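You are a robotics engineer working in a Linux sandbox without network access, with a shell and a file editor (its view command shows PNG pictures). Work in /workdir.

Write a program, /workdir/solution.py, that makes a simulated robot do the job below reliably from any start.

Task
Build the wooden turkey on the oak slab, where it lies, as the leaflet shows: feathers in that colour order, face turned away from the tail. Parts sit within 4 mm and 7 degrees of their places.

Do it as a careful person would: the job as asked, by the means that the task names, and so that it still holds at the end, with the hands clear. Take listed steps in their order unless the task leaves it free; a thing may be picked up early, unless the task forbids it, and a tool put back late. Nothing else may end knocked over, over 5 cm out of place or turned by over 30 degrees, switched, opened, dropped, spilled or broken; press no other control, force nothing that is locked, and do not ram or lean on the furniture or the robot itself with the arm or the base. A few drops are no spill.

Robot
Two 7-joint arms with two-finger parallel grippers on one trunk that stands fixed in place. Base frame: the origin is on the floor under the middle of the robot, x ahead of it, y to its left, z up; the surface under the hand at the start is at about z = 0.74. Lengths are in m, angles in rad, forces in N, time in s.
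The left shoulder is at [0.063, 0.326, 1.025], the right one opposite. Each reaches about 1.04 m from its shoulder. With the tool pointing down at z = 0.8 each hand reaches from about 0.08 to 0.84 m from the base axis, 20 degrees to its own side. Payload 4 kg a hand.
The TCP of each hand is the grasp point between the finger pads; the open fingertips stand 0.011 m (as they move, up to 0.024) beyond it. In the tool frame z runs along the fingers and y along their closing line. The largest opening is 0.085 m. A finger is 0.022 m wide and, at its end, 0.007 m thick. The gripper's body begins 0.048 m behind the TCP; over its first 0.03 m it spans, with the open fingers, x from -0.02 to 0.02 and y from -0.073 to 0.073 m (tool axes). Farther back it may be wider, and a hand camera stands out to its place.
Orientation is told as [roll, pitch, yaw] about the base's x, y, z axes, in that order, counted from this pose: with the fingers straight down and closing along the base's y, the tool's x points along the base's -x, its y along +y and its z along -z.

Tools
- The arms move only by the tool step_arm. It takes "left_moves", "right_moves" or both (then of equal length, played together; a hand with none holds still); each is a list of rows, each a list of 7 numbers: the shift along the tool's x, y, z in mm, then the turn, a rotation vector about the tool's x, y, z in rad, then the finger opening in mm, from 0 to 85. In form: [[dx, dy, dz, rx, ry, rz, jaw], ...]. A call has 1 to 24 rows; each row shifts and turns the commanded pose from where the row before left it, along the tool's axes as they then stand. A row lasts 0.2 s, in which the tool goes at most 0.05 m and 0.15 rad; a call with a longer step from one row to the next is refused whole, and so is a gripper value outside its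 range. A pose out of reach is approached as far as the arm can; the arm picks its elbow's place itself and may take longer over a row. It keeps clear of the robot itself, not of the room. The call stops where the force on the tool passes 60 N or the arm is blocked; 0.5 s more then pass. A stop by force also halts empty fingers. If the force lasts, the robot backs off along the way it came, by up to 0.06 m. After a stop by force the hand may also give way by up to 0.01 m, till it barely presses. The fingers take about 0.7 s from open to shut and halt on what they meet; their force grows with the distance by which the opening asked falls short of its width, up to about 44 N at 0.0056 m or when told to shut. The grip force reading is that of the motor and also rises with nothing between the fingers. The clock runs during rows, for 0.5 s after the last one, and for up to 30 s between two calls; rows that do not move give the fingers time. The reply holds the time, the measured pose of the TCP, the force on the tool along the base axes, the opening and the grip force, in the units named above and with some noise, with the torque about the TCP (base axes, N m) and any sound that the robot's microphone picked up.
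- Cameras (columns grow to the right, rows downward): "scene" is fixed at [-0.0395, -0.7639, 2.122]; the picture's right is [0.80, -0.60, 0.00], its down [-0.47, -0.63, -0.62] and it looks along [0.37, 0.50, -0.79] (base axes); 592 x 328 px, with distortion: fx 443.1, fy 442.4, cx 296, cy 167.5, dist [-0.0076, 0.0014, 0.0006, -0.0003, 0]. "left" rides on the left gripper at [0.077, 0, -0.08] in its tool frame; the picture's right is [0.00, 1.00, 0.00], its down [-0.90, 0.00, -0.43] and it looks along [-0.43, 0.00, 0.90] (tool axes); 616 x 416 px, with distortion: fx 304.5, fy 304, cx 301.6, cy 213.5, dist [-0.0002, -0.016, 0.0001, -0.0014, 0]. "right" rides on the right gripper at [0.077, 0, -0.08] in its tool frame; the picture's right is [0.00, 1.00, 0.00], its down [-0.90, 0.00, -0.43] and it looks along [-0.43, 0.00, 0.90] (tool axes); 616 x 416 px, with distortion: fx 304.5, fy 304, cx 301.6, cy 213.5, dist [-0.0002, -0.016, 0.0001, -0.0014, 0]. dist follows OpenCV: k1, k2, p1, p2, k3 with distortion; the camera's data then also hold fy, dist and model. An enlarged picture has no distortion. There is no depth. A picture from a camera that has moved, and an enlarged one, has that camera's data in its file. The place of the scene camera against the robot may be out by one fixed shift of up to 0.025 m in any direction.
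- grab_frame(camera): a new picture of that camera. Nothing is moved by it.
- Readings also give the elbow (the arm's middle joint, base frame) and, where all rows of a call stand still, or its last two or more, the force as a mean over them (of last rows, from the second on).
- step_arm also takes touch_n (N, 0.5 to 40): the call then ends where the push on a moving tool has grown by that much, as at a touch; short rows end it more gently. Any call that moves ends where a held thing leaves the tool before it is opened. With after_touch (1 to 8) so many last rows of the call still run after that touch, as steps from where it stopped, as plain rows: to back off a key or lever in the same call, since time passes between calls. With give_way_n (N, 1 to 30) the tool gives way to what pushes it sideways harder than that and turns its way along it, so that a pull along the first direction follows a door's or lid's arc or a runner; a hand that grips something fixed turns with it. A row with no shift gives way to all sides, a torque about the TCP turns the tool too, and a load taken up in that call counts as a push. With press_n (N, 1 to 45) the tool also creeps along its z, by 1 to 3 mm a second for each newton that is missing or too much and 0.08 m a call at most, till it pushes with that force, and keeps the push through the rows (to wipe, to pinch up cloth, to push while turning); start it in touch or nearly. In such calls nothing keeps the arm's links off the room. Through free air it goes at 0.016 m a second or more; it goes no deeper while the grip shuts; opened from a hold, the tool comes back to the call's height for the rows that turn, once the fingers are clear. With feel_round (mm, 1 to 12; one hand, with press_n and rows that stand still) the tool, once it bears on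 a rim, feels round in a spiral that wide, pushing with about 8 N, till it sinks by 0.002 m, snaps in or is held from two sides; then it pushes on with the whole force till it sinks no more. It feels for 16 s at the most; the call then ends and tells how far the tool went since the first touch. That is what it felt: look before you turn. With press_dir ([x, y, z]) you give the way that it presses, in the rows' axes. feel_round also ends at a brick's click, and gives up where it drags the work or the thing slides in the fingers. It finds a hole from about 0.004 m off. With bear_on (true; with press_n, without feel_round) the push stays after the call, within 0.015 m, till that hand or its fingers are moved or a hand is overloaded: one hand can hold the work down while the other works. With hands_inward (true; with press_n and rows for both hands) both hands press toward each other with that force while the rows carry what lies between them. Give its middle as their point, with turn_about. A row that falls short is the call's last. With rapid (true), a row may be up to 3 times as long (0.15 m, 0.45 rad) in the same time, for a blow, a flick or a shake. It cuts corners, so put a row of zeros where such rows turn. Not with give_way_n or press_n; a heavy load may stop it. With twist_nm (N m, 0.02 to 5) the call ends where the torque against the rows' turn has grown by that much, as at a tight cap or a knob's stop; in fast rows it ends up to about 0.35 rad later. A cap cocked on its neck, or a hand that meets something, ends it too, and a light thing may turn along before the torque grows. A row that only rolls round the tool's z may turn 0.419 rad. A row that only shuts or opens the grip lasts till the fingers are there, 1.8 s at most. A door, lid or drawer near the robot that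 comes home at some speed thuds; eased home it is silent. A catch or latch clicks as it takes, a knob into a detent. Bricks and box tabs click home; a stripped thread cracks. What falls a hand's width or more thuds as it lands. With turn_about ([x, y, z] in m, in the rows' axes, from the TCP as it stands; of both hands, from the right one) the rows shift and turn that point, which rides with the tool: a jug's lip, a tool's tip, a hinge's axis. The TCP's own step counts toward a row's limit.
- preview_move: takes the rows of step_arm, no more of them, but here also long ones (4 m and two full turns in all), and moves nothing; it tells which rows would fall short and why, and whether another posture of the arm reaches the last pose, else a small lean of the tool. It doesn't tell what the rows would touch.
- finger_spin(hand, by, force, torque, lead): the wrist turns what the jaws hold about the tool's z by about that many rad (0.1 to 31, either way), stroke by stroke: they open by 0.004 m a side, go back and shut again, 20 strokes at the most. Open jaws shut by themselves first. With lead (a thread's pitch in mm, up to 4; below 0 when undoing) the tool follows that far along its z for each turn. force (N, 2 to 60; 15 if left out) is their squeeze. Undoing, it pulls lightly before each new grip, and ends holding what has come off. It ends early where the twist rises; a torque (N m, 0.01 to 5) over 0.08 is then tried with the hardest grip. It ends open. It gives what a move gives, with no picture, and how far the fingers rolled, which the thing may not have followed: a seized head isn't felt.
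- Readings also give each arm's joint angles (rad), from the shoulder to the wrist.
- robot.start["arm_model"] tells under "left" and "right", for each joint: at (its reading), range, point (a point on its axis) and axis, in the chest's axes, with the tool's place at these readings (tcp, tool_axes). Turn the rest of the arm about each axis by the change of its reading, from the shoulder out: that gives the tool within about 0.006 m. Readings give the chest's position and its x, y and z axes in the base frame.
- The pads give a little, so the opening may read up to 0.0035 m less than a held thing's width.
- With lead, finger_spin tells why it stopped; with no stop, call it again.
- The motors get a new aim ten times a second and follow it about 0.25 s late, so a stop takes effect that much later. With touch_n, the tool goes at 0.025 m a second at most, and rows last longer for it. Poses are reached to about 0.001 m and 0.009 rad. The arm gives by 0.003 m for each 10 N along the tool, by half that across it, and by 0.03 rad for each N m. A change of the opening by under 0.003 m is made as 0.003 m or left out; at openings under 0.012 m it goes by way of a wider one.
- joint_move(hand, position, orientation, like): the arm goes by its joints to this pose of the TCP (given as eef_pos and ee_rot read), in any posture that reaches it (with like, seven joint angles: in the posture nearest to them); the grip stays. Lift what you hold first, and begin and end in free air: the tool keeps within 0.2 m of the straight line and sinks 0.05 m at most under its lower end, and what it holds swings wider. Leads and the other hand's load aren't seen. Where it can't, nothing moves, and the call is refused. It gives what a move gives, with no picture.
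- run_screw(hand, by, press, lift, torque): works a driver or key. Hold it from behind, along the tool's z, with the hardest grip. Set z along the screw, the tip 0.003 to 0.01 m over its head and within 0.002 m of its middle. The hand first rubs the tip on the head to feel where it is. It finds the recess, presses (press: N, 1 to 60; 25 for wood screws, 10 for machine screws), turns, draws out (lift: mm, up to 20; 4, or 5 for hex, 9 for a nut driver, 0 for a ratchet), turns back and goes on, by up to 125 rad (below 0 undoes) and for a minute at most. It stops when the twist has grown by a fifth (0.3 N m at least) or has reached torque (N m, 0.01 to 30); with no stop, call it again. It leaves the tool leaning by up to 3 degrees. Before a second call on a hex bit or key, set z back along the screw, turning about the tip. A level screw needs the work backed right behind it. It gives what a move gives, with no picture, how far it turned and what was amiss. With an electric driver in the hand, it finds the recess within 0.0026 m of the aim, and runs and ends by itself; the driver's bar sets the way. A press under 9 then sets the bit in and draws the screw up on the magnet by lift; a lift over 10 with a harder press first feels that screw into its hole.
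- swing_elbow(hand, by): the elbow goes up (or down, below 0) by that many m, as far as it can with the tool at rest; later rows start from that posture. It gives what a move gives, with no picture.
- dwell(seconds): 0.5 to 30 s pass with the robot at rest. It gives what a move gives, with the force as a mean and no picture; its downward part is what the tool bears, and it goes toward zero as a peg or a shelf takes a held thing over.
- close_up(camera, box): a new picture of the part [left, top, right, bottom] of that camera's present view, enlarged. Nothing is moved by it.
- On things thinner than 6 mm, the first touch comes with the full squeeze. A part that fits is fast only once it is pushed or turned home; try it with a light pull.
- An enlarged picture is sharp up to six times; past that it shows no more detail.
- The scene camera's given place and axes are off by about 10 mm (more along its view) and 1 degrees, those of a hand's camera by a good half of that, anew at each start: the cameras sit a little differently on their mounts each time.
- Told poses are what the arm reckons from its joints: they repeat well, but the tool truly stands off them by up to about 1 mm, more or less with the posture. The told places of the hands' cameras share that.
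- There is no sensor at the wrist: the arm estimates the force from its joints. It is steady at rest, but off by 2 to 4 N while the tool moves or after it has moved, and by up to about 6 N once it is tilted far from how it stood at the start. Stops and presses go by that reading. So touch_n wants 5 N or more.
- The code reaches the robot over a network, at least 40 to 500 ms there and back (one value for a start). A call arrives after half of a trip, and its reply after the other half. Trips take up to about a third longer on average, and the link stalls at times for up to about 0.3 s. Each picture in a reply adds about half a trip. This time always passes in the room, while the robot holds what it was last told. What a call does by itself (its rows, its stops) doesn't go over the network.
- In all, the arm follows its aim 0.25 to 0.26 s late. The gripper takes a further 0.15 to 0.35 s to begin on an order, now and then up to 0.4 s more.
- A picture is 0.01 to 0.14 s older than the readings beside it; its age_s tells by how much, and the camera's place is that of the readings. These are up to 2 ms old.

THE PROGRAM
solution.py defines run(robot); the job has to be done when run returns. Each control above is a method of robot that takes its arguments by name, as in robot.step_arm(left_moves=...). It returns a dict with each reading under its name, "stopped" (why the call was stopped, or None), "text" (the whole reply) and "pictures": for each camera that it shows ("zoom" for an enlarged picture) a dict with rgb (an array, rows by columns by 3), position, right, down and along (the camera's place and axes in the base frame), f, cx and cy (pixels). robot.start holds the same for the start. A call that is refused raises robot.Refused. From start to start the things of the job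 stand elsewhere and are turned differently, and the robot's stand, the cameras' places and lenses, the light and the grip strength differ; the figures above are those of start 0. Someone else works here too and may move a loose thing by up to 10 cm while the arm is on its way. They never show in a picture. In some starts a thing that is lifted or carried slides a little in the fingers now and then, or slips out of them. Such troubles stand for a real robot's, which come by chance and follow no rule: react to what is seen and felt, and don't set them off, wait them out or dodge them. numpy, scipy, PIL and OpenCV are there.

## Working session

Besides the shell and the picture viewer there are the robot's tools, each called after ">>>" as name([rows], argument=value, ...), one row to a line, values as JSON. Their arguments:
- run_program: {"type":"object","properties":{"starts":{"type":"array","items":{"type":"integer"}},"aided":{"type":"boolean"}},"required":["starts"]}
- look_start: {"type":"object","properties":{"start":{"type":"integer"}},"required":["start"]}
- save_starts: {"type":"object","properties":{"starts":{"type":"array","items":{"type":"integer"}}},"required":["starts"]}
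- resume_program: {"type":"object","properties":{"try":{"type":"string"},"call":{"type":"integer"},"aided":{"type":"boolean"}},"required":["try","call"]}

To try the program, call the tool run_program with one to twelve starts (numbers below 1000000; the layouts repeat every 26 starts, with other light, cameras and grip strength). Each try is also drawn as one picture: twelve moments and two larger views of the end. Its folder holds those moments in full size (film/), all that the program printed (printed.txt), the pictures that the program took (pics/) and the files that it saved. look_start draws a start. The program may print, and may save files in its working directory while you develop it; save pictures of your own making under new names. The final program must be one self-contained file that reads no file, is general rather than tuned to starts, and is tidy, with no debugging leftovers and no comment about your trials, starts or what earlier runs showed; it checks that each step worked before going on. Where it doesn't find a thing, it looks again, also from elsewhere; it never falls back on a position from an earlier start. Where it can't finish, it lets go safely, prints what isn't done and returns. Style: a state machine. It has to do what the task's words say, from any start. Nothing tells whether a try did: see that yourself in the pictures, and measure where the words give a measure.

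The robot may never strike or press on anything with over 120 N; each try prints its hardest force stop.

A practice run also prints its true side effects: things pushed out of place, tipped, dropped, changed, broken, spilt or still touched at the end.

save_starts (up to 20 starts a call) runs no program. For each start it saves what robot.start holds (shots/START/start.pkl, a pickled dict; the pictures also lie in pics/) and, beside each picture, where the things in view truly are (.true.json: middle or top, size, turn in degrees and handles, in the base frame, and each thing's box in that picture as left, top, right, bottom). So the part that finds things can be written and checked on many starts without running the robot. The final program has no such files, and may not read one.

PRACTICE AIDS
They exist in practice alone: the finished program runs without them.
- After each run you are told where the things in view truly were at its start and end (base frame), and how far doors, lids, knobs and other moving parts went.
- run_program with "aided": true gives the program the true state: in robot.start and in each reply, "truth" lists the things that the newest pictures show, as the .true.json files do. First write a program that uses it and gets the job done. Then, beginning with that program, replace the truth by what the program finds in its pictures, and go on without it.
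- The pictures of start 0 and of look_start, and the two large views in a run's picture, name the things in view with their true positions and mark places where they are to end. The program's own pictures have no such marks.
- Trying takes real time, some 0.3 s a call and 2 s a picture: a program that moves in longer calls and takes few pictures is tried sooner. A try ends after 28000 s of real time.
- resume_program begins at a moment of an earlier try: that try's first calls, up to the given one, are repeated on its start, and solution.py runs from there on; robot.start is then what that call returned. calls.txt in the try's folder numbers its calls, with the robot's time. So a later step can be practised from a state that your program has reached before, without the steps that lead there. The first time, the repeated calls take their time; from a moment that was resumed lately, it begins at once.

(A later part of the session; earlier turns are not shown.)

```bash
cd /workdir; cat src/10_geom.py src/20_kit.py
```

```text
# ---------------------------------------------------------------- geometry

MM = 1e-3
DEG = np.pi / 180
EX, EY, EZ = np.eye(3)


def pose(turn=np.eye(3), at=(0, 0, 0)):
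    """One pose or a stack of them, as 4 x 4 matrices."""
    out = np.zeros(np.broadcast_shapes(np.shape(turn)[:-2], np.shape(at)[:-1]) + (4, 4))
    out[..., :3, :3], out[..., :3, 3], out[..., 3, 3] = turn, at, 1
    return out


def shift(x=0.0, y=0.0, z=0.0):
    """A pure shift, given in mm."""
    return pose(at=(x * MM, y * MM, z * MM))


def spin(axis, degrees):
    return pose(Rotation.from_rotvec(np.multiply.outer(degrees, axis) * DEG).as_matrix())


def inv(t):
    turn = t[..., :3, :3].swapaxes(-1, -2)
    return pose(turn, -(turn @ t[..., :3, 3:])[..., 0])


def apply(t, points):
    origin = t[..., :3, 3]
    return points @ t[..., :3, :3].swapaxes(-1, -2) + (origin if t.ndim == 2 else origin[..., None, :])


def exp6(step):
    return pose(cv2.Rodrigues(np.array(step[3:], float))[0], step[:3])


def log6(t):
    return np.r_[t[:3, 3], Rotation.from_matrix(t[:3, :3]).as_rotvec()]


def gap(a, b):
    """Distance (m) and angle (rad) between two poses."""
    step = log6(inv(a) @ b)
    return np.linalg.norm(step[:3]), np.linalg.norm(step[3:])


def between(a, b, share):
    return a @ exp6(share * log6(inv(a) @ b))


def unit(v):
    return v / np.maximum(np.linalg.norm(v, axis=-1, keepdims=True), 1e-12)


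def facing(way):
    """Poses at the origin whose z axes point along way."""
    z = unit(np.asarray(way, float))
    x = unit(np.cross(np.where(np.abs(z[..., 1:2]) < 0.9, EY, EX), z))
    return pose(np.stack([x, np.cross(z, x), z], -1))


def plumb(t):
    """The turn nearest to that of a pose whose z axis points straight up."""
    return spin(EZ, np.arctan2(t[1, 0] - t[0, 1], t[0, 0] + t[1, 1]) / DEG)


def spread(a, b, spacing):
    count = max(1, round(np.linalg.norm(b - a) / spacing))
    return a + np.outer((np.arange(count) + 0.5) / count, b - a)


def thin_out(rows, count):
    return rows[::max(1, len(rows) // count)]


def all_ways(count):
    """Directions spread evenly over the sphere."""
    z, angle = 1 - (2 * np.arange(count) + 1) / count, np.arange(count) * np.pi * (3 - np.sqrt(5))
    return np.c_[np.sqrt(1 - z * z) * np.cos(angle), np.sqrt(1 - z * z) * np.sin(angle), z]


def grid(*axes):
    return np.stack(np.meshgrid(*axes, indexing="ij"), -1).reshape(-1, len(axes))


SIGHTS = all_ways(300)


class Solid:
    """The convex hull of some points given in mm."""

    def __init__(self, points):
        self.hull = ConvexHull(np.asarray(points, float) * MM)
        self.corners = self.hull.points[self.hull.vertices]
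        self.low, self.high = self.corners.min(0), self.corners.max(0)
        bounds = np.c_[np.r_[-np.eye(3), np.eye(3)], np.r_[self.low, -self.high]]
        self.planes = np.unique(np.vstack([self.hull.equations, bounds]).round(6), axis=0)
        self.centre = (self.low + self.high) / 2
        self.radius = np.linalg.norm(self.corners - self.centre, axis=1).max()

    def edges(self):
        hull, normals = self.hull, self.hull.equations[:, :3]
        for i, (triangle, others) in enumerate(zip(hull.simplices, hull.neighbors)):
            for k, j in enumerate(others):
                if j > i and normals[i] @ normals[j] < 1 - 1e-6:
                    a, b = hull.points[np.delete(triangle, k)]
                    yield a, b, normals[i], normals[j]

    def heights(self, points):
        """How far the points lie outside each face."""
        return points @ self.planes[:, :3].T + self.planes[:, 3]

    def crosses(self, starts, ends):
        """Which of the straight lines pass through the solid, more than grazing it."""
        first, last = self.heights(starts) + 0.15 * MM, self.heights(ends) + 0.15 * MM
        share = first / np.where(first == last, 1e-12, first - last)
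        enter, leave = np.where(first > 0, share, 0).max(1), np.where(last > 0, share, 1).min(1)
        return (enter < leave) & ~((first > 0) & (last > 0)).any(1)

    def skin(self, spacing):
        """Points all over the surface."""
        points = [self.corners] + [spread(a, b, spacing) for a, b, first, second in self.edges()
                                   if first @ second < 0.75]
        for a, b, c in self.hull.points[self.hull.simplices]:
            n = int(max(np.linalg.norm(b - a), np.linalg.norm(c - a), np.linalg.norm(c - b)) / spacing) + 1
            i, j = np.nonzero(np.add.outer(np.arange(n + 1), np.arange(n + 1)) <= n)
            points.append(a + np.outer(i / n, b - a) + np.outer(j / n, c - a))
        points = np.vstack(points)
        return points[np.unique(np.round((points - self.centre) / spacing), axis=0, return_index=True)[1]]


class Shape:
    """Convex solids and lines drawn on them (mouths of holes, painted marks)."""

    def __init__(self, solids, marks=(), spacing=1.5):
        self.solids, self.marks, self.spacing = solids, marks, spacing * MM
        self.corners = np.vstack([s.corners for s in solids])
        self.low, self.high = self.corners.min(0), self.corners.max(0)
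        self.centre = (self.low + self.high) / 2
        self.radius = np.linalg.norm(self.corners - self.centre, axis=1).max()

    @cached_property
    def samples(self):
        """Rows of: point on an edge, its direction, the normals of its two faces, and if it is sharp."""
        rows = []

        def add(a, b, first, second, sharp, others=()):
            points = spread(a, b, self.spacing)
            for other in others:
                points = points[other.heights(points).max(1) > 0.05 * MM]
            rest = np.r_[unit(b - a), first, second, sharp]
            rows.append(np.hstack([points, np.tile(rest, (len(points), 1))]))

        for solid in self.solids:
            others = [s for s in self.solids if s is not solid]
            for a, b, first, second in solid.edges():
                add(a, b, first, second, first @ second < 0.75, others)
        for line, normal in self.marks:
            line = np.asarray(line, float) * MM
            for a, b in zip(line[:-1], line[1:]):
                add(a, b, normal, normal, True)
        return np.vstack(rows)

    def outline(self, eye):
        """The rows of samples that lie on edges seen from an eye."""
        rows = self.samples
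        to_eye = unit(eye - rows[:, :3])
        first, second = (rows[:, 6:9] * to_eye).sum(1), (rows[:, 9:12] * to_eye).sum(1)
        shown = (first * second < 0) | ((rows[:, 12] > 0) & (np.minimum(first, second) > 0.08))
        rows = rows[shown & (np.abs((rows[:, 3:6] * to_eye).sum(1)) < 0.95)]
        return rows[~self.hides(np.broadcast_to(eye, (len(rows), 3)), rows[:, :3])]

    @cached_property
    def sketches(self):
        """A sparse outline as seen from each of the SIGHTS."""
        return [self.outline(self.centre + 0.3 * way)[::3] for way in SIGHTS]

    @cached_property
    def rests(self):
        """The directions that point up when the shape lies at rest on a plane."""
        weight = np.average([s.corners.mean(0) for s in self.solids], 0, [s.hull.volume for s in self.solids])
        planes = ConvexHull(self.corners).equations
        heights = -(planes[:, :3] @ weight + planes[:, 3])
        feet = weight + heights[:, None] * planes[:, :3]
        stable = (feet @ planes[:, :3].T + planes[:, 3]).max(1) < 0.01 * MM
        return -planes[stable, :3][np.argsort(heights[stable])]

    @cached_property
    def skin(self):
        return np.vstack([s.skin(np.clip(s.radius / 5, 5 * MM, 14 * MM)) for s in self.solids])

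    @cached_property
    def fine_skin(self):
        return np.vstack([s.skin(max(2 * MM, self.radius / 22)) for s in self.solids])

    @cached_property
    def core(self):
        """Points well inside the shape's outline from any side."""
        return np.vstack([s.centre + 0.6 * (s.skin(5 * MM) - s.centre) for s in self.solids])

    def distance(self, points, limit):
        """A lower bound of each point's distance from the shape, cut off at limit."""
        out = np.full(len(points), limit)
        close = within(points, self, limit)
        for solid in self.solids if len(close) else ():
            near = close[within(points[close], solid, limit)]
            out[near] = np.minimum(out[near], solid.heights(points[near]).max(1))
        return out

    def hides(self, eyes, points):
        """Which of the points cannot be seen from their eyes; all in the shape's axes."""
        out = np.zeros(len(points), bool)
        ways = unit(points - eyes)
        close = np.nonzero(passes(eyes, ways, self))[0]
        for solid in self.solids if len(close) else ():
            near = close[~out[close] & passes(eyes[close], ways[close], solid)]
            if len(near):
                out[near] = solid.crosses(eyes[near], points[near])
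        return out


def within(points, body, margin):
    """The indices of the points that lie in a body's widened bounding box."""
    near = np.nonzero((points[:, 2] > body.low[2] - margin) & (points[:, 2] < body.high[2] + margin))[0]
    flat = points[near, :2]
    return near[((flat > body.low[:2] - margin) & (flat < body.high[:2] + margin)).all(1)]


def passes(starts, ways, body):
    """Which of the lines meet a body's bounding sphere."""
    to = body.centre - starts
    return (to * to).sum(1) - (to * ways).sum(1) ** 2 < body.radius ** 2


def box(x, y, z):
    """Each side is a range, or a size about zero."""
    return Solid(list(product(*(s if np.ndim(s) else (-s / 2, s / 2) for s in (x, y, z)))))


def prism(thickness, outline):
    """An outline of (y, z) points drawn out along x."""
    faces = thickness if np.ndim(thickness) else (-thickness / 2, thickness / 2)
    return Solid([(x, y, z) for x in faces for y, z in outline])


def plate(thickness, outline):
    """A prism whose outline is given for y >= 0 and mirrored."""
    return prism(thickness, [(side * y, z) for y, z in outline for side in (-1, 1)])


def ring(a, b=None, count=24):
    angles = np.linspace(0, 2 * np.pi, count + 1)
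    return np.c_[a * np.cos(angles), (b or a) * np.sin(angles)]


def turned(profile, at=(0, 0), count=24):
    """A profile of (radius, z) points turned about the z axis."""
    return Solid([(at[0] + x, at[1] + y, z) for r, z in profile for x, y in ring(r, count=count)])


def arc(radius, height, end, count):
    angles = np.linspace(0, end * DEG, count + 1)
    return list(zip(radius * np.sin(angles), height + radius * np.cos(angles)))


def mouth(frame, x, y):
    """The mark of a hole x by y mm that opens along the z axis of frame."""
    corners = np.array([(-x, -y, 0), (x, -y, 0), (x, y, 0), (-x, y, 0), (-x, -y, 0)]) / 2
    return apply(frame, corners * MM) / MM, frame[:3, 2]


def on_faces(thickness, line):
    """The marks of a line of (y, z) points painted on both faces of a plate."""
    return [([(side * thickness / 2, y, z) for y, z in line], side * EX) for side in (-1, 1)]


def doubt(mm, degrees, about=np.eye(4)):
    """The covariance of a pose, from standard deviations along and round the axes of about."""
    turn = about[:3, :3]
    carry = np.block([[turn, np.cross(about[:3, 3], turn.T).T], [np.zeros((3, 3)), turn]])
    carry = carry * np.r_[np.broadcast_to(mm, 3) * MM, np.broadcast_to(degrees, 3) * DEG]
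    return carry @ carry.T


class Frame:
    """A pose that is estimated from pictures; without a covariance it is taken as exact."""

    def __init__(self, where, covariance=None):
        self.put(where, covariance)

    def put(self, where, covariance=None):
        self.pose, self.guess, self.covariance = where, where, covariance


class Thing(Frame):
    def __init__(self, shape, where, covariance=None):
        super().__init__(where, covariance)
        self.shape = shape

    @property
    def centre(self):
        return apply(self.pose, self.shape.centre)


def distance(points, things, limit):
    """How far each point is from the nearest of the things, up to limit."""
    flat = points.reshape(-1, 3)
    out = np.full(len(flat), limit)
    low, high = flat.min(0) - limit, flat.max(0) + limit
    for thing in things:
        corners = apply(thing.pose, thing.shape.corners)
        if (corners.min(0) < high).all() and (corners.max(0) > low).all():
            out = np.minimum(out, thing.shape.distance(apply(inv(thing.pose), flat), limit))
    return out.reshape(points.shape[:-1])


def hidden(eyes, points, things):
    """Which of the points the things hide from the eyes."""
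    eyes, points = np.broadcast_arrays(eyes, points)
    out = np.zeros(points.shape[:-1], bool)
    for thing in things:
        back, left = inv(thing.pose), ~out
        out[left] = thing.shape.hides(apply(back, eyes[left]), apply(back, points[left]))
    return out


# ---------------------------------------------------------------- the gripper and the kit
# Sizes are in mm. A part's origin is the tip of its tenon (or the mouth of its hole), with z
# along its length and x across its thickness. The board's origin lies under the slab's middle.

WIDEST = 85


def fingertip(opening):
    """How far the fingertips stand beyond the TCP."""
    return np.sqrt(57.15 ** 2 - (opening / 2 - 4.9) ** 2) - 32


class Hand:
    """The gripper's shape at one opening, and points on it with the room that each should keep."""

    def __init__(self, opening):
        half, tip = opening / 2, fingertip(opening)
        out, back = np.interp(opening, (5, 36, 85), (64, 68, 71)), np.interp(opening, (5, 36, 85), (65, 73, 90))
        pad = [(half, tip), (half + 6.5, tip), (half + 6.5, tip - 37.5), (half, tip - 37.5)]
        backing = [(half + 6, tip - 6), (half + 11, tip - 6), (half + 13, tip - 12), (half + 13, tip - 40),
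                   (half + 6, tip - 40)]
        knuckle = [(half + 2, tip - 38), (half + 13, tip - 37), (half + 28, tip - 43), (half + 33, tip - 52),
                   (half + 2, tip - 52)]
        outer = [(half + 14, tip - 44), (half + 26, tip - 46), (out - 2, 8 - back), (out, -back - 6), (30, -104),
                 (20, -90)]
        inner = np.vstack([ring(6.5, count=8) + joint for joint in ((12.7, -76.5), (half + 7.8, tip - 44.5))])

        def pair(width, outline):
            return [prism(width, [(side * y, z) for y, z in outline]) for side in (-1, 1)]

        front = pair(22, pad) + pair(16, backing)
        middle = pair(28, knuckle) + pair(29, outer) + pair(39, inner) + [plate(40, [(22, -48), (43, -80), (38, -100)])]
        rear = [turned([(38, -90), (38, -170), (46, -180), (46, -355)], count=12), box((-56, -30), 34, (-122, -83)),
                box((62, 101), 28, (-117, -80)), box((35, 82), 92, (-174, -128)), box((35, 82), 20, (-135, -105))]
        self.jaws, self.shape = Shape(front + middle), Shape(front + middle + rear)
        skins = [Shape(solids).skin for solids in (front, middle, rear)]
        self.front, self.rear = np.vstack(skins[:2]), skins[2]
        self.margins = np.repeat([0, 1.5 * MM], [len(skin) for skin in skins[:2]])


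@lru_cache(maxsize=None)
def hand_at(opening):
    return Hand(opening)


def hand(opening):
    return hand_at(min(int(round(opening)), WIDEST))


@dataclass(eq=False)
class Grasp:
    tool: np.ndarray
    width: float
    cost: float


def grasps_round(closing, point, width, depths, cost=0.0, lean=0, angles=range(-165, 181, 15)):
    """Grasps from all round a closing line through point, the fingertips going depths beyond it."""
    above = pose(np.column_stack([np.cross(EZ, closing), closing, -EZ]))
    last = shift(z=-16) @ spin(EX, lean) @ shift(z=16 - fingertip(width))
    return [Grasp(shift(*point) @ spin(closing, angle) @ above @ shift(z=depth) @ last,
                  width, cost + abs(angle) / 90 + 2 * i)
            for angle in angles for i, depth in enumerate(depths)]


def on_rim(turn):
    """A grasp just over the middle of the body's disc, which is wider than the hand opens; turn is round its axis."""
    about = shift(z=53) @ spin(EX, turn) @ shift(z=-53)
    return Grasp(about @ grasps_round(EY, (-7, 0, 61), 84, (0,), angles=[0])[0].tool, 84, 2 + abs(turn) / 45)


FLIP = spin(EZ, [0, 180])
ALL_ROUND = spin(EZ, np.arange(0, 360, 15))


@dataclass(eq=False)
class Kind:
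    """What is known of one sort of part.

    travel is how deep it goes into its host, and turns are the turns that leave it the same.
    """
    shape: Shape
    travel: float
    turns: np.ndarray
    all_grasps: list

    @cached_property
    def grasps(self):
        """The grasps in which only the pads touch the part."""
        part = [Thing(self.shape, np.eye(4))]
        return [g for g in self.all_grasps
                if distance(apply(g.tool, hand(g.width + 4).front), part, 5 * MM).min() > 0.1 * MM]

    def alike(self, where, to):
        """Of the poses that leave a part just as it is at where, the one that is turned most like to."""
        turn = (inv(where) @ to)[:3, :3]
        step = 360 / len(self.turns) if len(self.turns) < 3 else 0.01
        angle = np.arctan2(turn[1, 0] - turn[0, 1], turn[0, 0] + turn[1, 1]) / DEG
        return where @ spin(EZ, step * np.round(angle / step))

    def lying(self, ups):
        """The distinct turns of the part in which one of the given directions in it points up."""
        kept = np.zeros((0, 3))
        for up in ups:
            if not (kept @ (self.turns[:, :3, :3] @ up).T > np.cos(13 * DEG)).any():
                kept = np.vstack([kept, up])
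        return (spin(EZ, np.arange(0, 360, 12))[:, None] @ inv(facing(kept))).reshape(-1, 4, 4)

    @cached_property
    def resting(self):
        return self.lying([EZ, *self.shape.rests])

    @cached_property
    def leaning(self):
        return self.lying(all_ways(110))


def slot(centre, radius, degrees, length):
    """The frame of the mouth of a slot in the rim of a disc."""
    return shift(z=centre) @ spin(EX, -degrees) @ shift(z=np.sqrt(radius ** 2 - length ** 2 / 4))


def vein(start, end):
    return on_faces(6, [(-0.8, start), (-0.8, end), (0.8, end), (0.8, start)])


TAIL_MORTISE, BODY_MORTISE, SLAB_PEG = shift(40, 0, 32), shift(-22, 0, 32), shift(-28, -74, 46)
FEATHER_SLOTS = [slot(56.7, 60, 20 * i, 10.8) for i in range(-3, 4)]
WING_SLOTS = [slot(53, 43, side * 65, 10.8) for side in (-1, 1)]
HEAD_SLOT, HEAD_PEG = slot(53, 43, 0, 16.8), shift(z=85.6)

TAIL = Kind(
    Shape([plate(20, arc(60, 56.7, 90, 18) + [(45, 17)]), box(14, 60, (0, 17))],
          [mouth(s, 6.8, 10.8) for s in FEATHER_SLOTS]),
    17, FLIP,
    [g for lean in (0, -2, 2, -4, 4) for g in grasps_round(EX, (0, 0, 56.7), 20, (-28,), 2 * abs(lean), lean)]
    + grasps_round(EY, (0, 0, 3), 60, (8,), 4))
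FEATHER = Kind(
    Shape([plate(6, [(5, 36), (10.3, 50), (13.9, 60), (16.1, 68), (17.5, 75), (18, 82), (17.5, 89), (15.4, 96),
                     (12.1, 102), (8.3, 107), (0, 112)]), box(6, 10, (0, 36))], vein(29, 100)),
    19, FLIP,
    grasps_round(EX, (0, 0, 82), 6, (16, 4)) + grasps_round(EX, (0, 0, 48), 6, (10,), 1.5)
    + grasps_round(EX, (0, 0, 95), 6, (8,), 4) + grasps_round(EY, (0, 0, 82), 36, (12, 1.5), 3)
    + grasps_round(EY, (0, 0, 16), 10, (1.5,), 4))
WING = Kind(
    Shape([plate(6, [(5, 22), (10.5, 27), (14.2, 32), (16.7, 38), (17.8, 44), (17.8, 50), (16.8, 56), (14.9, 62),
                     (12.3, 68), (8.8, 74), (4.2, 79), (0, 82)]), box(6, 10, (0, 22))], vein(29, 69)),
    18.5, FLIP,
    grasps_round(EX, (0, 0, 52), 6, (14, 3)) + grasps_round(EX, (0, 0, 66), 6, (6,), 5)
    + grasps_round(EX, (0, 0, 24), 6, (9,), 1.5) + grasps_round(EY, (0, 0, 47), 36, (12, 1.5), 3)
    + grasps_round(EY, (0, 0, 9), 10, (1.5,), 4))
BODY = Kind(
    Shape([plate(36, arc(43, 53, 146.85, 24)), box(20, 26, (0, 17))],
          [mouth(HEAD_SLOT, 6.8, 16.8)] + [mouth(s, 6.8, 10.8) for s in WING_SLOTS]
          + on_faces(36, ring(23.7) + (0, 46.2))),
    17, FLIP,
    grasps_round(EX, (0, 0, 53), 36, (-4, -18)) + grasps_round(EY, (0, 0, 4), 26, (9,), 3)
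    + [on_rim(turn) for turn in range(-45, 46, 15)])
HEAD = Kind(
    Shape([plate(16, arc(20.6, 55.4, 150, 15)[3:]), plate(16, [(9, 20), (10.4, 37.6), (10.4, 40)]), box(6, 16, (0, 20)),
           turned([(4, 73.3), (4, 84.6), (3, 85.6)], count=16),
           Solid([(-8, -6, 55.2), (-8, 6, 55.2), (-8, 0, 46.5), (-21.5, 0, 49)]),
           turned([(1.5, 28), (4.1, 33), (1.3, 49)], (-10.9, -5.4), 10)],
          [([(-8, y + side * 8, z + 61.4) for y, z in ring(5, count=12)], -EX) for side in (-1, 1)]),
    18.5, FLIP[:1],
    [Grasp(turn @ g.tool, g.width, g.cost) for turn in FLIP for g in
     grasps_round(EX, (0, 0, 65), 16, (8,)) + grasps_round(EY, (0, 0, 55.4), 41, (11, 5), 1.5)
     + grasps_round(EY, (0, 0, 22), 20, (8, 2), 3)
     + grasps_round(EX, (0, 0, 8), 6, (7,), 3)])
HAT = Kind(
    Shape([turned([(21, 0), (21, 3.8)], count=32), turned([(14.3, 3.8), (12.4, 27.5)], count=32)]),
    12, ALL_ROUND, grasps_round(EY, (0, 0, 18), 28, (10, 6)))
PUMPKIN = Kind(
    Shape([turned([(12.6, 0), (17.7, 5), (19.7, 15), (16.8, 25), (14.8, 28)]),
           turned([(3.4, 28), (3, 40)], count=12)]),
    13.4, ALL_ROUND, grasps_round(EY, (0, 0, 16), 40, (10, 5)))

# The blocks on the board: middle and size. Parts stand in them at the given places.
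BLOCKS = [(-50, -310, 28, 50, 16), (-50, -190, 50, 70, 18), (55, -267.5, 28, 115, 16), (160, -260, 40, 120, 18),
          (-55, 230, 28, 160, 16), (65, 260, 28, 220, 16)]
TAIL_RACK = shift(160, -260, 1)
WING_RACK = [shift(55, -300), shift(55, -235)]
FEATHER_RACK = [shift(-55, y) for y in (170, 230, 290)] + [shift(65, y) for y in (170, 230, 290, 350)]
BOARD = Shape([box((-105, 195), 760, (-8, 0))]
              + [box((x - a / 2, x + a / 2), (y - b / 2, y + b / 2), (0, h)) for x, y, a, b, h in BLOCKS],
              [mouth(shift(-50, -310, 16), 6.8, 16.8), mouth(shift(-50, -190, 18), 20.8, 26.8)], 4)
STOPPERS = Shape([turned([(12, 0), (12, 16)], at, 8) for at in product((-63, 63), (-84, 84))])
SLAB = Shape([Solid([(x, y, z) for x, y in ring(85, 115, 48) for z in (0, 32)]),
              turned([(4, 32), (4, 45), (3, 46)], SLAB_PEG[:2, 3] / MM, 16)],
             [mouth(TAIL_MORTISE, 14.8, 60.8), mouth(BODY_MORTISE, 20.8, 26.8)], 2)
BOARD_AND_SLAB = Shape(BOARD.solids + SLAB.solids, BOARD.marks + SLAB.marks, 4)
LEAFLET = Shape([box((0, 0.5), 427, 304)],
                [([(0, -203, z), (0, 203, z)], -EX) for z in (120, 31.5, -56.5, -144)]
                + [([(0, y, 120), (0, y, -56.5 if abs(y) == 101.5 else -144)], -EX)
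                   for y in (-203, -101.5, 0, 101.5, 203)], 6)
PRINTED_FEATHERS = np.array([(0, -79.4, 70.4), (0, -72.3, 79.7), (0, -62.9, 86.3), (0, -51.9, 89.6), (0, -41.5, 88.5),
                             (0, -32.7, 84.7), (0, -24.4, 76.4)]) * MM
LEAFLET_PLACE = shift(310, -10, 124) @ spin(EY, 30)
LEAFLET_STAND = Shape([Solid([(x, y, z) for y in (-216, 216) for x, z in ((-3, -153), (-3, 155), (140, -70))])])
ROOM = Shape([box((-1000, 600), 3000, (-300, -8)), box((430, 800), 3000, (-8, 1200)),
              box((230, 430), 3000, (500, 1200)), box((-1000, 430), (775, 1200), (-8, 1200))])
CLUTTER = Shape([box((-400, 430), sides, (-8, 95)) for sides in ((-1500, -460), (460, 1500))])
LOW_SPACE = Shape([box(2400, 3000, (-600, 120))])
TRUNK = Shape([box((-300, 80), 240, (700, 1900))])
TABLE_TOP, BOARD_THICKNESS = 0.74, 8 * MM

# Colours as (log red/green, log green/blue, log brightness), less those of the blue board.
COLOURS = {"red": (1.12, 0.34, -0.49), "orange": (0.79, 0.92, -0.3), "yellow": (0.43, 1.27, -0.05),
           "green": (-0.05, 0.82, -0.48), "tail": (0.56, 0.71, -0.12), "body": (0.54, 0.45, -0.22),
           "wing": (0.62, 0.58, -0.61), "head": (0.52, 0.66, 0.05), "hat": (0.23, 0.14, -1.13),
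           "pumpkin": (0.8, 1.1, 0.06)}
FEATHER_COLOURS = ("red", "red", "orange", "orange", "yellow", "yellow", "green")
TABLE_COLOUR, PAPER_COLOUR = (0.36, 0.46, 0.32), (0.22, 0.27, 0.3)
```

```bash
cd /workdir; cat src/30_vision.py src/40_arm.py
```

```text
# ---------------------------------------------------------------- fitting models to pictures

EDGE_CONTRAST = 0.025
GOOD_FIT = 0.86


class View:
    """One picture. The camera's true pose is the told one, corrected by its mount's error."""

    def __init__(self, picture, told, mount, blockers=(), blue=0.0):
        self.rgb = np.asarray(picture["rgb"])
        self.image = cv2.GaussianBlur(np.log(self.rgb.astype(np.float32) + 20), (0, 0), 0.8)
        self.focal = np.array([picture["f"], picture.get("fy", picture["f"])])
        self.middle = np.array([picture["cx"], picture["cy"]]) - 0.5
        self.lens = picture.get("dist")
        self.told, self.mount, self.blockers, self.blue = told, mount, list(blockers), blue

    @property
    def camera(self):
        return self.told.pose @ self.mount.pose

    def project(self, points):
        local = apply(inv(self.camera), points)
        flat = local[..., :2] / np.maximum(local[..., 2:], 1e-3)
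        if self.lens is not None:
            k1, k2, p1, p2 = self.lens[:4]
            x, y = np.clip(flat[..., 0], -1.1, 1.1), np.clip(flat[..., 1], -0.8, 0.8)
            r = x * x + y * y
            grow = k1 * r + k2 * r * r
            flat = flat + np.stack([x * grow + 2 * p1 * x * y + p2 * (r + 2 * x * x),
                                    y * grow + 2 * p2 * x * y + p1 * (r + 2 * y * y)], -1)
        return flat * self.focal + self.middle

    def rays(self, pixels):
        """The directions in which the pixels look."""
        return unit(np.c_[(pixels - self.middle) / self.focal, np.ones(len(pixels))]) @ self.camera[:3, :3].T

    @cached_property
    def colours(self):
        """For each pixel: log red/green, log green/blue and log brightness, less those of the blue board."""
        rgb = cv2.GaussianBlur(self.rgb.astype(np.float32), (0, 0), 1.0) + 8
        return np.log(np.dstack([rgb[..., 0] / rgb[..., 1], rgb[..., 1] / rgb[..., 2], rgb.mean(2)])) - np.float32(self.blue)

    def colours_at(self, points):
        pixels = np.round(self.project(points)).astype(int)
        return self.colours[pixels[..., 1], pixels[..., 0]]

    def inside(self, pixels, border=2):
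        return ((pixels > border) & (pixels < np.array(self.rgb.shape[1::-1]) - 1 - border)).all(-1)

    def shows(self, points, things):
        """Which of the points lie in the picture and are hidden neither by the things nor by the robot."""
        out = self.inside(self.project(points), 4)
        out[out] = ~hidden(self.camera[:3, 3], points[out], [*things, *self.blockers])
        return out

    def explained(self, things, printed):
        """The pixels that show the robot, one of the printed things, or an edge of one of the things."""
        mask = np.zeros(self.rgb.shape[:2], np.uint8)
        for thing in [*printed, *self.blockers]:
            for solid in thing.shape.solids:
                corners = apply(thing.pose, solid.corners)
                corners = corners[apply(inv(self.camera), corners)[:, 2] > 0.02]
                if len(corners) > 2:
                    cv2.fillConvexPoly(mask, cv2.convexHull(np.round(self.project(corners)).astype(np.int32)), 1)
        for thing in things:
            points, ways = self.outline(thing, things)
            ends = points[:, None] + ways[:, None] * thing.shape.spacing * np.array([[-0.6], [0.6]])
            cv2.polylines(mask, np.round(self.project(ends)).astype(np.int32), False, 1, 2)
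        return mask

    def tint(self, points, things):
        """The middle colour of those of the points that the picture shows, or None."""
        points = points[self.shows(points, things)]
        return np.median(self.colours_at(points), axis=0) if len(points) > 8 else None

    def outline(self, thing, others=()):
        """Points on the edges of a thing that this picture shows, and the edges' directions."""
        rows = thing.shape.outline(apply(inv(thing.pose), self.camera[:3, 3]))
        points, ways = apply(thing.pose, rows[:, :3]), rows[:, 3:6] @ thing.pose[:3, :3].T
        keep = self.shows(points, [other for other in dict.fromkeys(others) if other is not thing])
        return points[keep], ways[keep]


def sample(image, pixels):
    pixels = pixels.astype(np.float32)
    return cv2.remap(image, pixels[..., 0], pixels[..., 1], cv2.INTER_LINEAR, borderMode=cv2.BORDER_REPLICATE)


class Matches:
    """For each point of a thing's outline, the picture's edges that lie across from it."""

    def __init__(self, view, thing, points, ways, reach):
        self.view, self.thing, self.points, self.ways = view, thing, points, ways
        camera = view.camera
        self.pixels = view.project(points)
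        along = unit(view.project(points + 0.1 * MM * ways) - self.pixels)
        self.across = along[:, ::-1] * (1, -1)
        local = apply(inv(camera), points)
        self.scale = view.focal[0] / local[:, 2]
        slope = np.c_[self.across, -(self.across * local[:, :2]).sum(1) / local[:, 2]]
        self.slope = (slope * self.scale[:, None]) @ camera[:3, :3].T
        width = int(np.clip(reach * np.median(self.scale), 3, 70)) + 2
        steps = np.arange(-width, width + 1)
        lines = self.pixels[:, None] + steps[:, None] * self.across[:, None]
        profile = sum(sample(view.image, lines + side * along[:, None]) for side in (-1.5, 0, 1.5)) / 3
        change = np.linalg.norm(profile[:, 2:] - profile[:, :-2], axis=2) / 2
        left, mid, right = change[:, :-2], change[:, 1:-1], change[:, 2:]
        peak = (mid >= left) & (mid > right)
        place = steps[2:-2] + 0.5 * (left - right) / np.minimum(left - 2 * mid + right, -1e-9) * peak
        strength = peak * mid ** 3 / (mid ** 3 + EDGE_CONTRAST ** 3)
        order = np.argsort(-strength * (1 + mid) * np.exp(-(place / width) ** 2), axis=1)[:, :6]
        self.place = np.take_along_axis(place, order, 1)
        self.strength = np.take_along_axis(strength, order, 1)

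    def jacobian(self, frame_pose):
        turn = frame_pose[:3, :3]
        return np.hstack([self.slope @ turn, np.cross(self.points - frame_pose[:3, 3], self.slope) @ turn])

    def pull(self, moved, blur):
        """How far each point is drawn toward edges near it (pixels), and how firmly (0 to 1)."""
        width = np.maximum(blur * self.scale, 0.7)[:, None]
        off = self.place - moved[..., None]
        weight = self.strength * np.exp(-0.5 * (off / width) ** 2)
        total = weight.sum(-1)
        return (weight * off).sum(-1) / (total + 1e-9), total / (total + 0.15), weight.max(-1)


def match(views, things, others, reach):
    out = []
    for view, thing in product(views, things):
        points, ways = view.outline(thing, [*things, *others])
        if len(points) > 5:
            out.append(Matches(view, thing, points, ways, reach))
    return out


def refine(views, things, others=(), blurs=(2.0, 1.2, 0.7, 0.4, 0.25, 0.25)):
    """Moves every doubtful frame so that the things' edges fall on those in the pictures.

    blurs (mm) says, round by round, how far off an edge may be. Returns the information matrix's
    inverse for each frame.
    """
    frames = [*things, *(v.told for v in views), *(v.mount for v in views)]
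    frames = [f for f in dict.fromkeys(frames) if f.covariance is not None]
    slot = {f: slice(6 * i, 6 * i + 6) for i, f in enumerate(frames)}
    stiffness = block_diag(*(np.linalg.inv(f.covariance) for f in frames))
    for blur in np.array(blurs) * MM:
        found = match(views, things, others, 3 * blur)
        jacobians = []
        for m in found:
            rows = np.zeros((len(m.points), len(stiffness)))
            for frame, where, sign in ((m.thing, m.thing.pose, 1), (m.view.told, m.view.told.pose, -1),
                                       (m.view.mount, m.view.camera, -1)):
                if frame in slot:
                    rows[:, slot[frame]] = sign * m.jacobian(where)
            jacobians.append(rows)
        offset = np.concatenate([log6(inv(f.guess) @ f.pose) for f in frames])
        step = np.zeros(len(stiffness))
        for _ in range(4):
            normal, force = stiffness, -stiffness @ (offset + step)
            for m, rows in zip(found, jacobians):
                off, firm, _ = m.pull(rows @ step, blur)
                weight = firm / (1.0 + (np.maximum(0.3 * MM, blur) * m.scale) ** 2)
                normal = normal + rows.T @ (rows * weight[:, None])
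                force = force + rows.T @ (weight * off)
            step += np.linalg.solve(normal, force)
        for f in frames:
            f.pose = f.pose @ exp6(step[slot[f]])
    covariance = np.linalg.inv(normal)
    return {f: covariance[slot[f], slot[f]] for f in frames}


def support(views, thing, others=(), blur=0.4):
    """The share of a thing's outline that the pictures bear out, and the number of points tried."""
    found = match(views, [thing], others, 3 * blur * MM)
    if not found:
        return 0.0, 0
    hits = np.concatenate([m.pull(np.zeros(len(m.points)), blur * MM)[2] for m in found])
    return float(hits.mean()), len(hits)


def fit(views, things, others, reaches=(1.2, 3, 5), guesses=(), odds=0.0):
    """Refines with ever wider searches for edges (mm), then from other guesses at the first thing's pose.

    Keeps the best result, where a guess has to win by the odds, and gives the share of each thing's
    outline that it bears out.
    """
    frames = [*things, *(view.told for view in views)]
    start, best = [frame.pose for frame in frames], (-np.inf, None)
    for reach, first, handicap in chain(((r, start[0], 0) for r in reaches), ((3, g, odds) for g in guesses)):
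        things[0].put(first, things[0].covariance)
        refine(views, things, others, np.geomspace(reach, 0.3, 4 + int(reach)))
        shares, counts = np.array([support([view], thing, [*things, *others], 0.5)
                                   for view, thing in product(views, things)]).T
        merit = (shares - 0.45) @ np.sqrt(counts) - handicap
        if merit > best[0]:
            best = (merit + 0.2, [frame.pose for frame in frames])
        for frame, where in zip(frames, start):
            frame.pose = where
        if (shares[counts > 25] > GOOD_FIT).all():
            break
    for frame, where in zip(frames, best[1]):
        frame.pose = where
    return [support(views, thing, [*things, *others], 0.5)[0] for thing in things]

# ---------------------------------------------------------------- the arms

TOOL_DOWN = np.diag([-1.0, 1.0, -1.0])
JOINT_SPARE = np.array([0.15, 0.15, 0.15, 0.14, 0.15, 0.12, 0.15])
LINK_RADIUS, ELBOW_ROOM = 52 * MM, 150 * MM
LINKS = [Shape([turned([(LINK_RADIUS / MM, -50), (LINK_RADIUS / MM, length + 50)], count=10)]) for length in (421, 314)]


class Chain:
    """An arm's kinematics, for many postures at once."""

    def __init__(self, start, side):
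        model = start["arm_model"][side]
        chest = pose(np.array(start["chest axes"]).T, start["chest position"])
        self.zero, self.limits = np.array(model["at"]), np.array(model["range"])
        self.points = apply(chest, np.array(model["point"]))
        self.axes = unit(np.array(model["axis"])) @ chest[:3, :3].T
        self.tool = chest @ pose(np.array(model["tool_axes"]).T, model["tcp"])
        self.wrist = apply(inv(self.tool), self.points[5])
        self.shoulder = np.r_[self.points[0, :2], self.points[1, 2]]
        self.upper, self.fore = (np.linalg.norm(self.points[i + 2] - self.points[i]) for i in (1, 3))
        self.dead_ends = []

    def forward(self, joints):
        """The tool's poses and the joints' points and axes."""
        carry, points, axes = np.eye(4), [], []
        for i, (point, axis) in enumerate(zip(self.points, self.axes)):
            turn = Rotation.from_rotvec(np.outer(joints[:, i] - self.zero[i], axis)).as_matrix()
            carry = carry @ pose(turn, point - turn @ point)
            points.append(carry[:, :3, :3] @ point + carry[:, :3, 3])
            axes.append(carry[:, :3, :3] @ axis)
        return carry @ self.tool, np.stack(points, 1), np.stack(axes, 1)

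    def solve(self, tools):
        """The two postures, elbow up and wrist bent either way, for each tool pose; and their strain.

        The strain grows near the joints' limits and is infinite where the pose cannot be had.
        """
        flat = tools.reshape(-1, 4, 4)
        wrists = flat[:, :3, :3] @ self.wrist + flat[:, :3, 3]
        aim, joints, miss = wrists - self.shoulder, np.zeros((len(flat), 7)), 0
        for _ in range(4):
            aim = aim + miss
            bend = ((aim ** 2).sum(1) - self.upper ** 2 - self.fore ** 2) / (2 * self.upper * self.fore)
            bend = np.arccos(np.clip(bend, -1, 1))
            joints[:, 0], joints[:, 3] = np.arctan2(aim[:, 1], aim[:, 0]) * np.sign(self.axes[0, 2]), bend
            joints[:, 1] = (np.arctan2(np.hypot(aim[:, 0], aim[:, 1]), aim[:, 2])
                            - np.arctan2(self.fore * np.sin(bend), self.upper + self.fore * np.cos(bend)))
            straight, points, axes = self.forward(joints)
            miss = wrists - points[:, 5]
        basis = np.stack([np.cross(axes[:, 5], axes[:, 4]), axes[:, 5], axes[:, 4]], -1)
        turn = basis.swapaxes(1, 2) @ flat[:, :3, :3] @ straight[:, :3, :3].swapaxes(1, 2) @ basis
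        cramped = np.maximum(ELBOW_ROOM - TRUNK.distance(points[:, 3], 1.0), 0) / (10 * MM)
        joints[:, 4] = np.arctan2(turn[:, 1, 2], turn[:, 0, 2])
        joints[:, 5] = np.arccos(np.clip(turn[:, 2, 2], -1, 1))
        joints[:, 6] = np.arctan2(turn[:, 2, 1], -turn[:, 2, 0]) * np.sign((axes[:, 4] * axes[:, 6]).sum(1))
        joints = np.stack([joints, joints * (1, 1, 1, 1, 1, -1, 1) + (0, 0, 0, 0, np.pi, 0, np.pi)], 1)
        joints = (joints + np.pi) % (2 * np.pi) - np.pi
        spare = np.minimum(joints - self.limits[:, 0], self.limits[:, 1] - joints) - JOINT_SPARE
        strain = (3 * np.maximum(0.25 - spare, 0)).sum(-1) + 8 * np.maximum(0.4 - np.abs(joints[..., 5]), 0)
        strain += cramped[:, None]
        strain[(spare.min(-1) < 0) | (np.linalg.norm(miss, axis=1) > 2 * MM)[:, None]] = np.inf
        return joints.reshape(tools.shape[:-2] + (2, 7)), strain.reshape(tools.shape[:-2] + (2,))

    def follow(self, paths, start):
        """For each path of tool poses: the postures along it that suit an arm now at start, and their cost."""
        joints, strain = self.solve(paths)
        cost = strain.max(1) + travel_time(start, joints[:, 0])
        cost += 25 * sum(np.abs(joints[:, 0] - end).max(-1) < 0.3 for end in self.dead_ends)
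        cost[np.abs(joints - joints[:, :1]).max((1, 3)) > 1.2] = np.inf
        return joints[np.arange(len(paths)), :, cost.argmin(1)], cost.min(1)


def travel_time(a, b):
    """Roughly the seconds between two postures; bending the wrist the other way is slow."""
    change = np.abs(a - b)
    return (change.max(-1) + 0.2 * change.sum(-1)) * np.where(a[..., 5] * b[..., 5] < 0, 2.5, 1.0)


def camera_pose(picture):
    axes = np.column_stack([picture["right"], picture["down"], picture["along"]])
    return pose(Rotation.from_matrix(axes).as_matrix(), picture["position"])


class Arm:
    """An arm's readings, the pose and opening that it was last told, and what it holds."""

    def __init__(self, start, side):
        self.side, self.chain = side, Chain(start, side)
        self.sign = np.sign(self.chain.shoulder[1])
        self.read(start)
        self.aim, self.jaw = self.pose, 85.0
        self.picture = start["pictures"][side]
        self.lens = inv(self.pose) @ camera_pose(self.picture)
        self.mount = Frame(np.eye(4))
        self.blue = np.zeros(3)
        self.load = self.hold = self.grasp = self.other = None

    def read(self, reply):
        turn = Rotation.from_euler("xyz", reply[f"{self.side}_ee_rot"]).as_matrix() @ TOOL_DOWN
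        self.pose = pose(turn, reply[f"{self.side}_eef_pos"])
        self.joints = np.array(reply[f"{self.side}_joint angles"])
        self.opening = reply[f"{self.side}_opening"] / MM
        self.force = np.array(reply[f"{self.side}_force"])

    @property
    def camera(self):
        return self.pose @ self.lens @ self.mount.pose

    def things(self, joints=None, tool=None, opening=None):
        """The hand and the two long links as they stand now, or as they would at the given posture."""
        if joints is None:
            joints, tool, opening = self.joints, self.pose, self.opening
        points = self.chain.forward(joints[None])[1][0, 1::2]
        return [Thing(hand(opening).shape, tool)] + [Thing(shape, pose(at=a) @ facing(b - a))
                                                     for shape, a, b in zip(LINKS, points, points[1:])]
```

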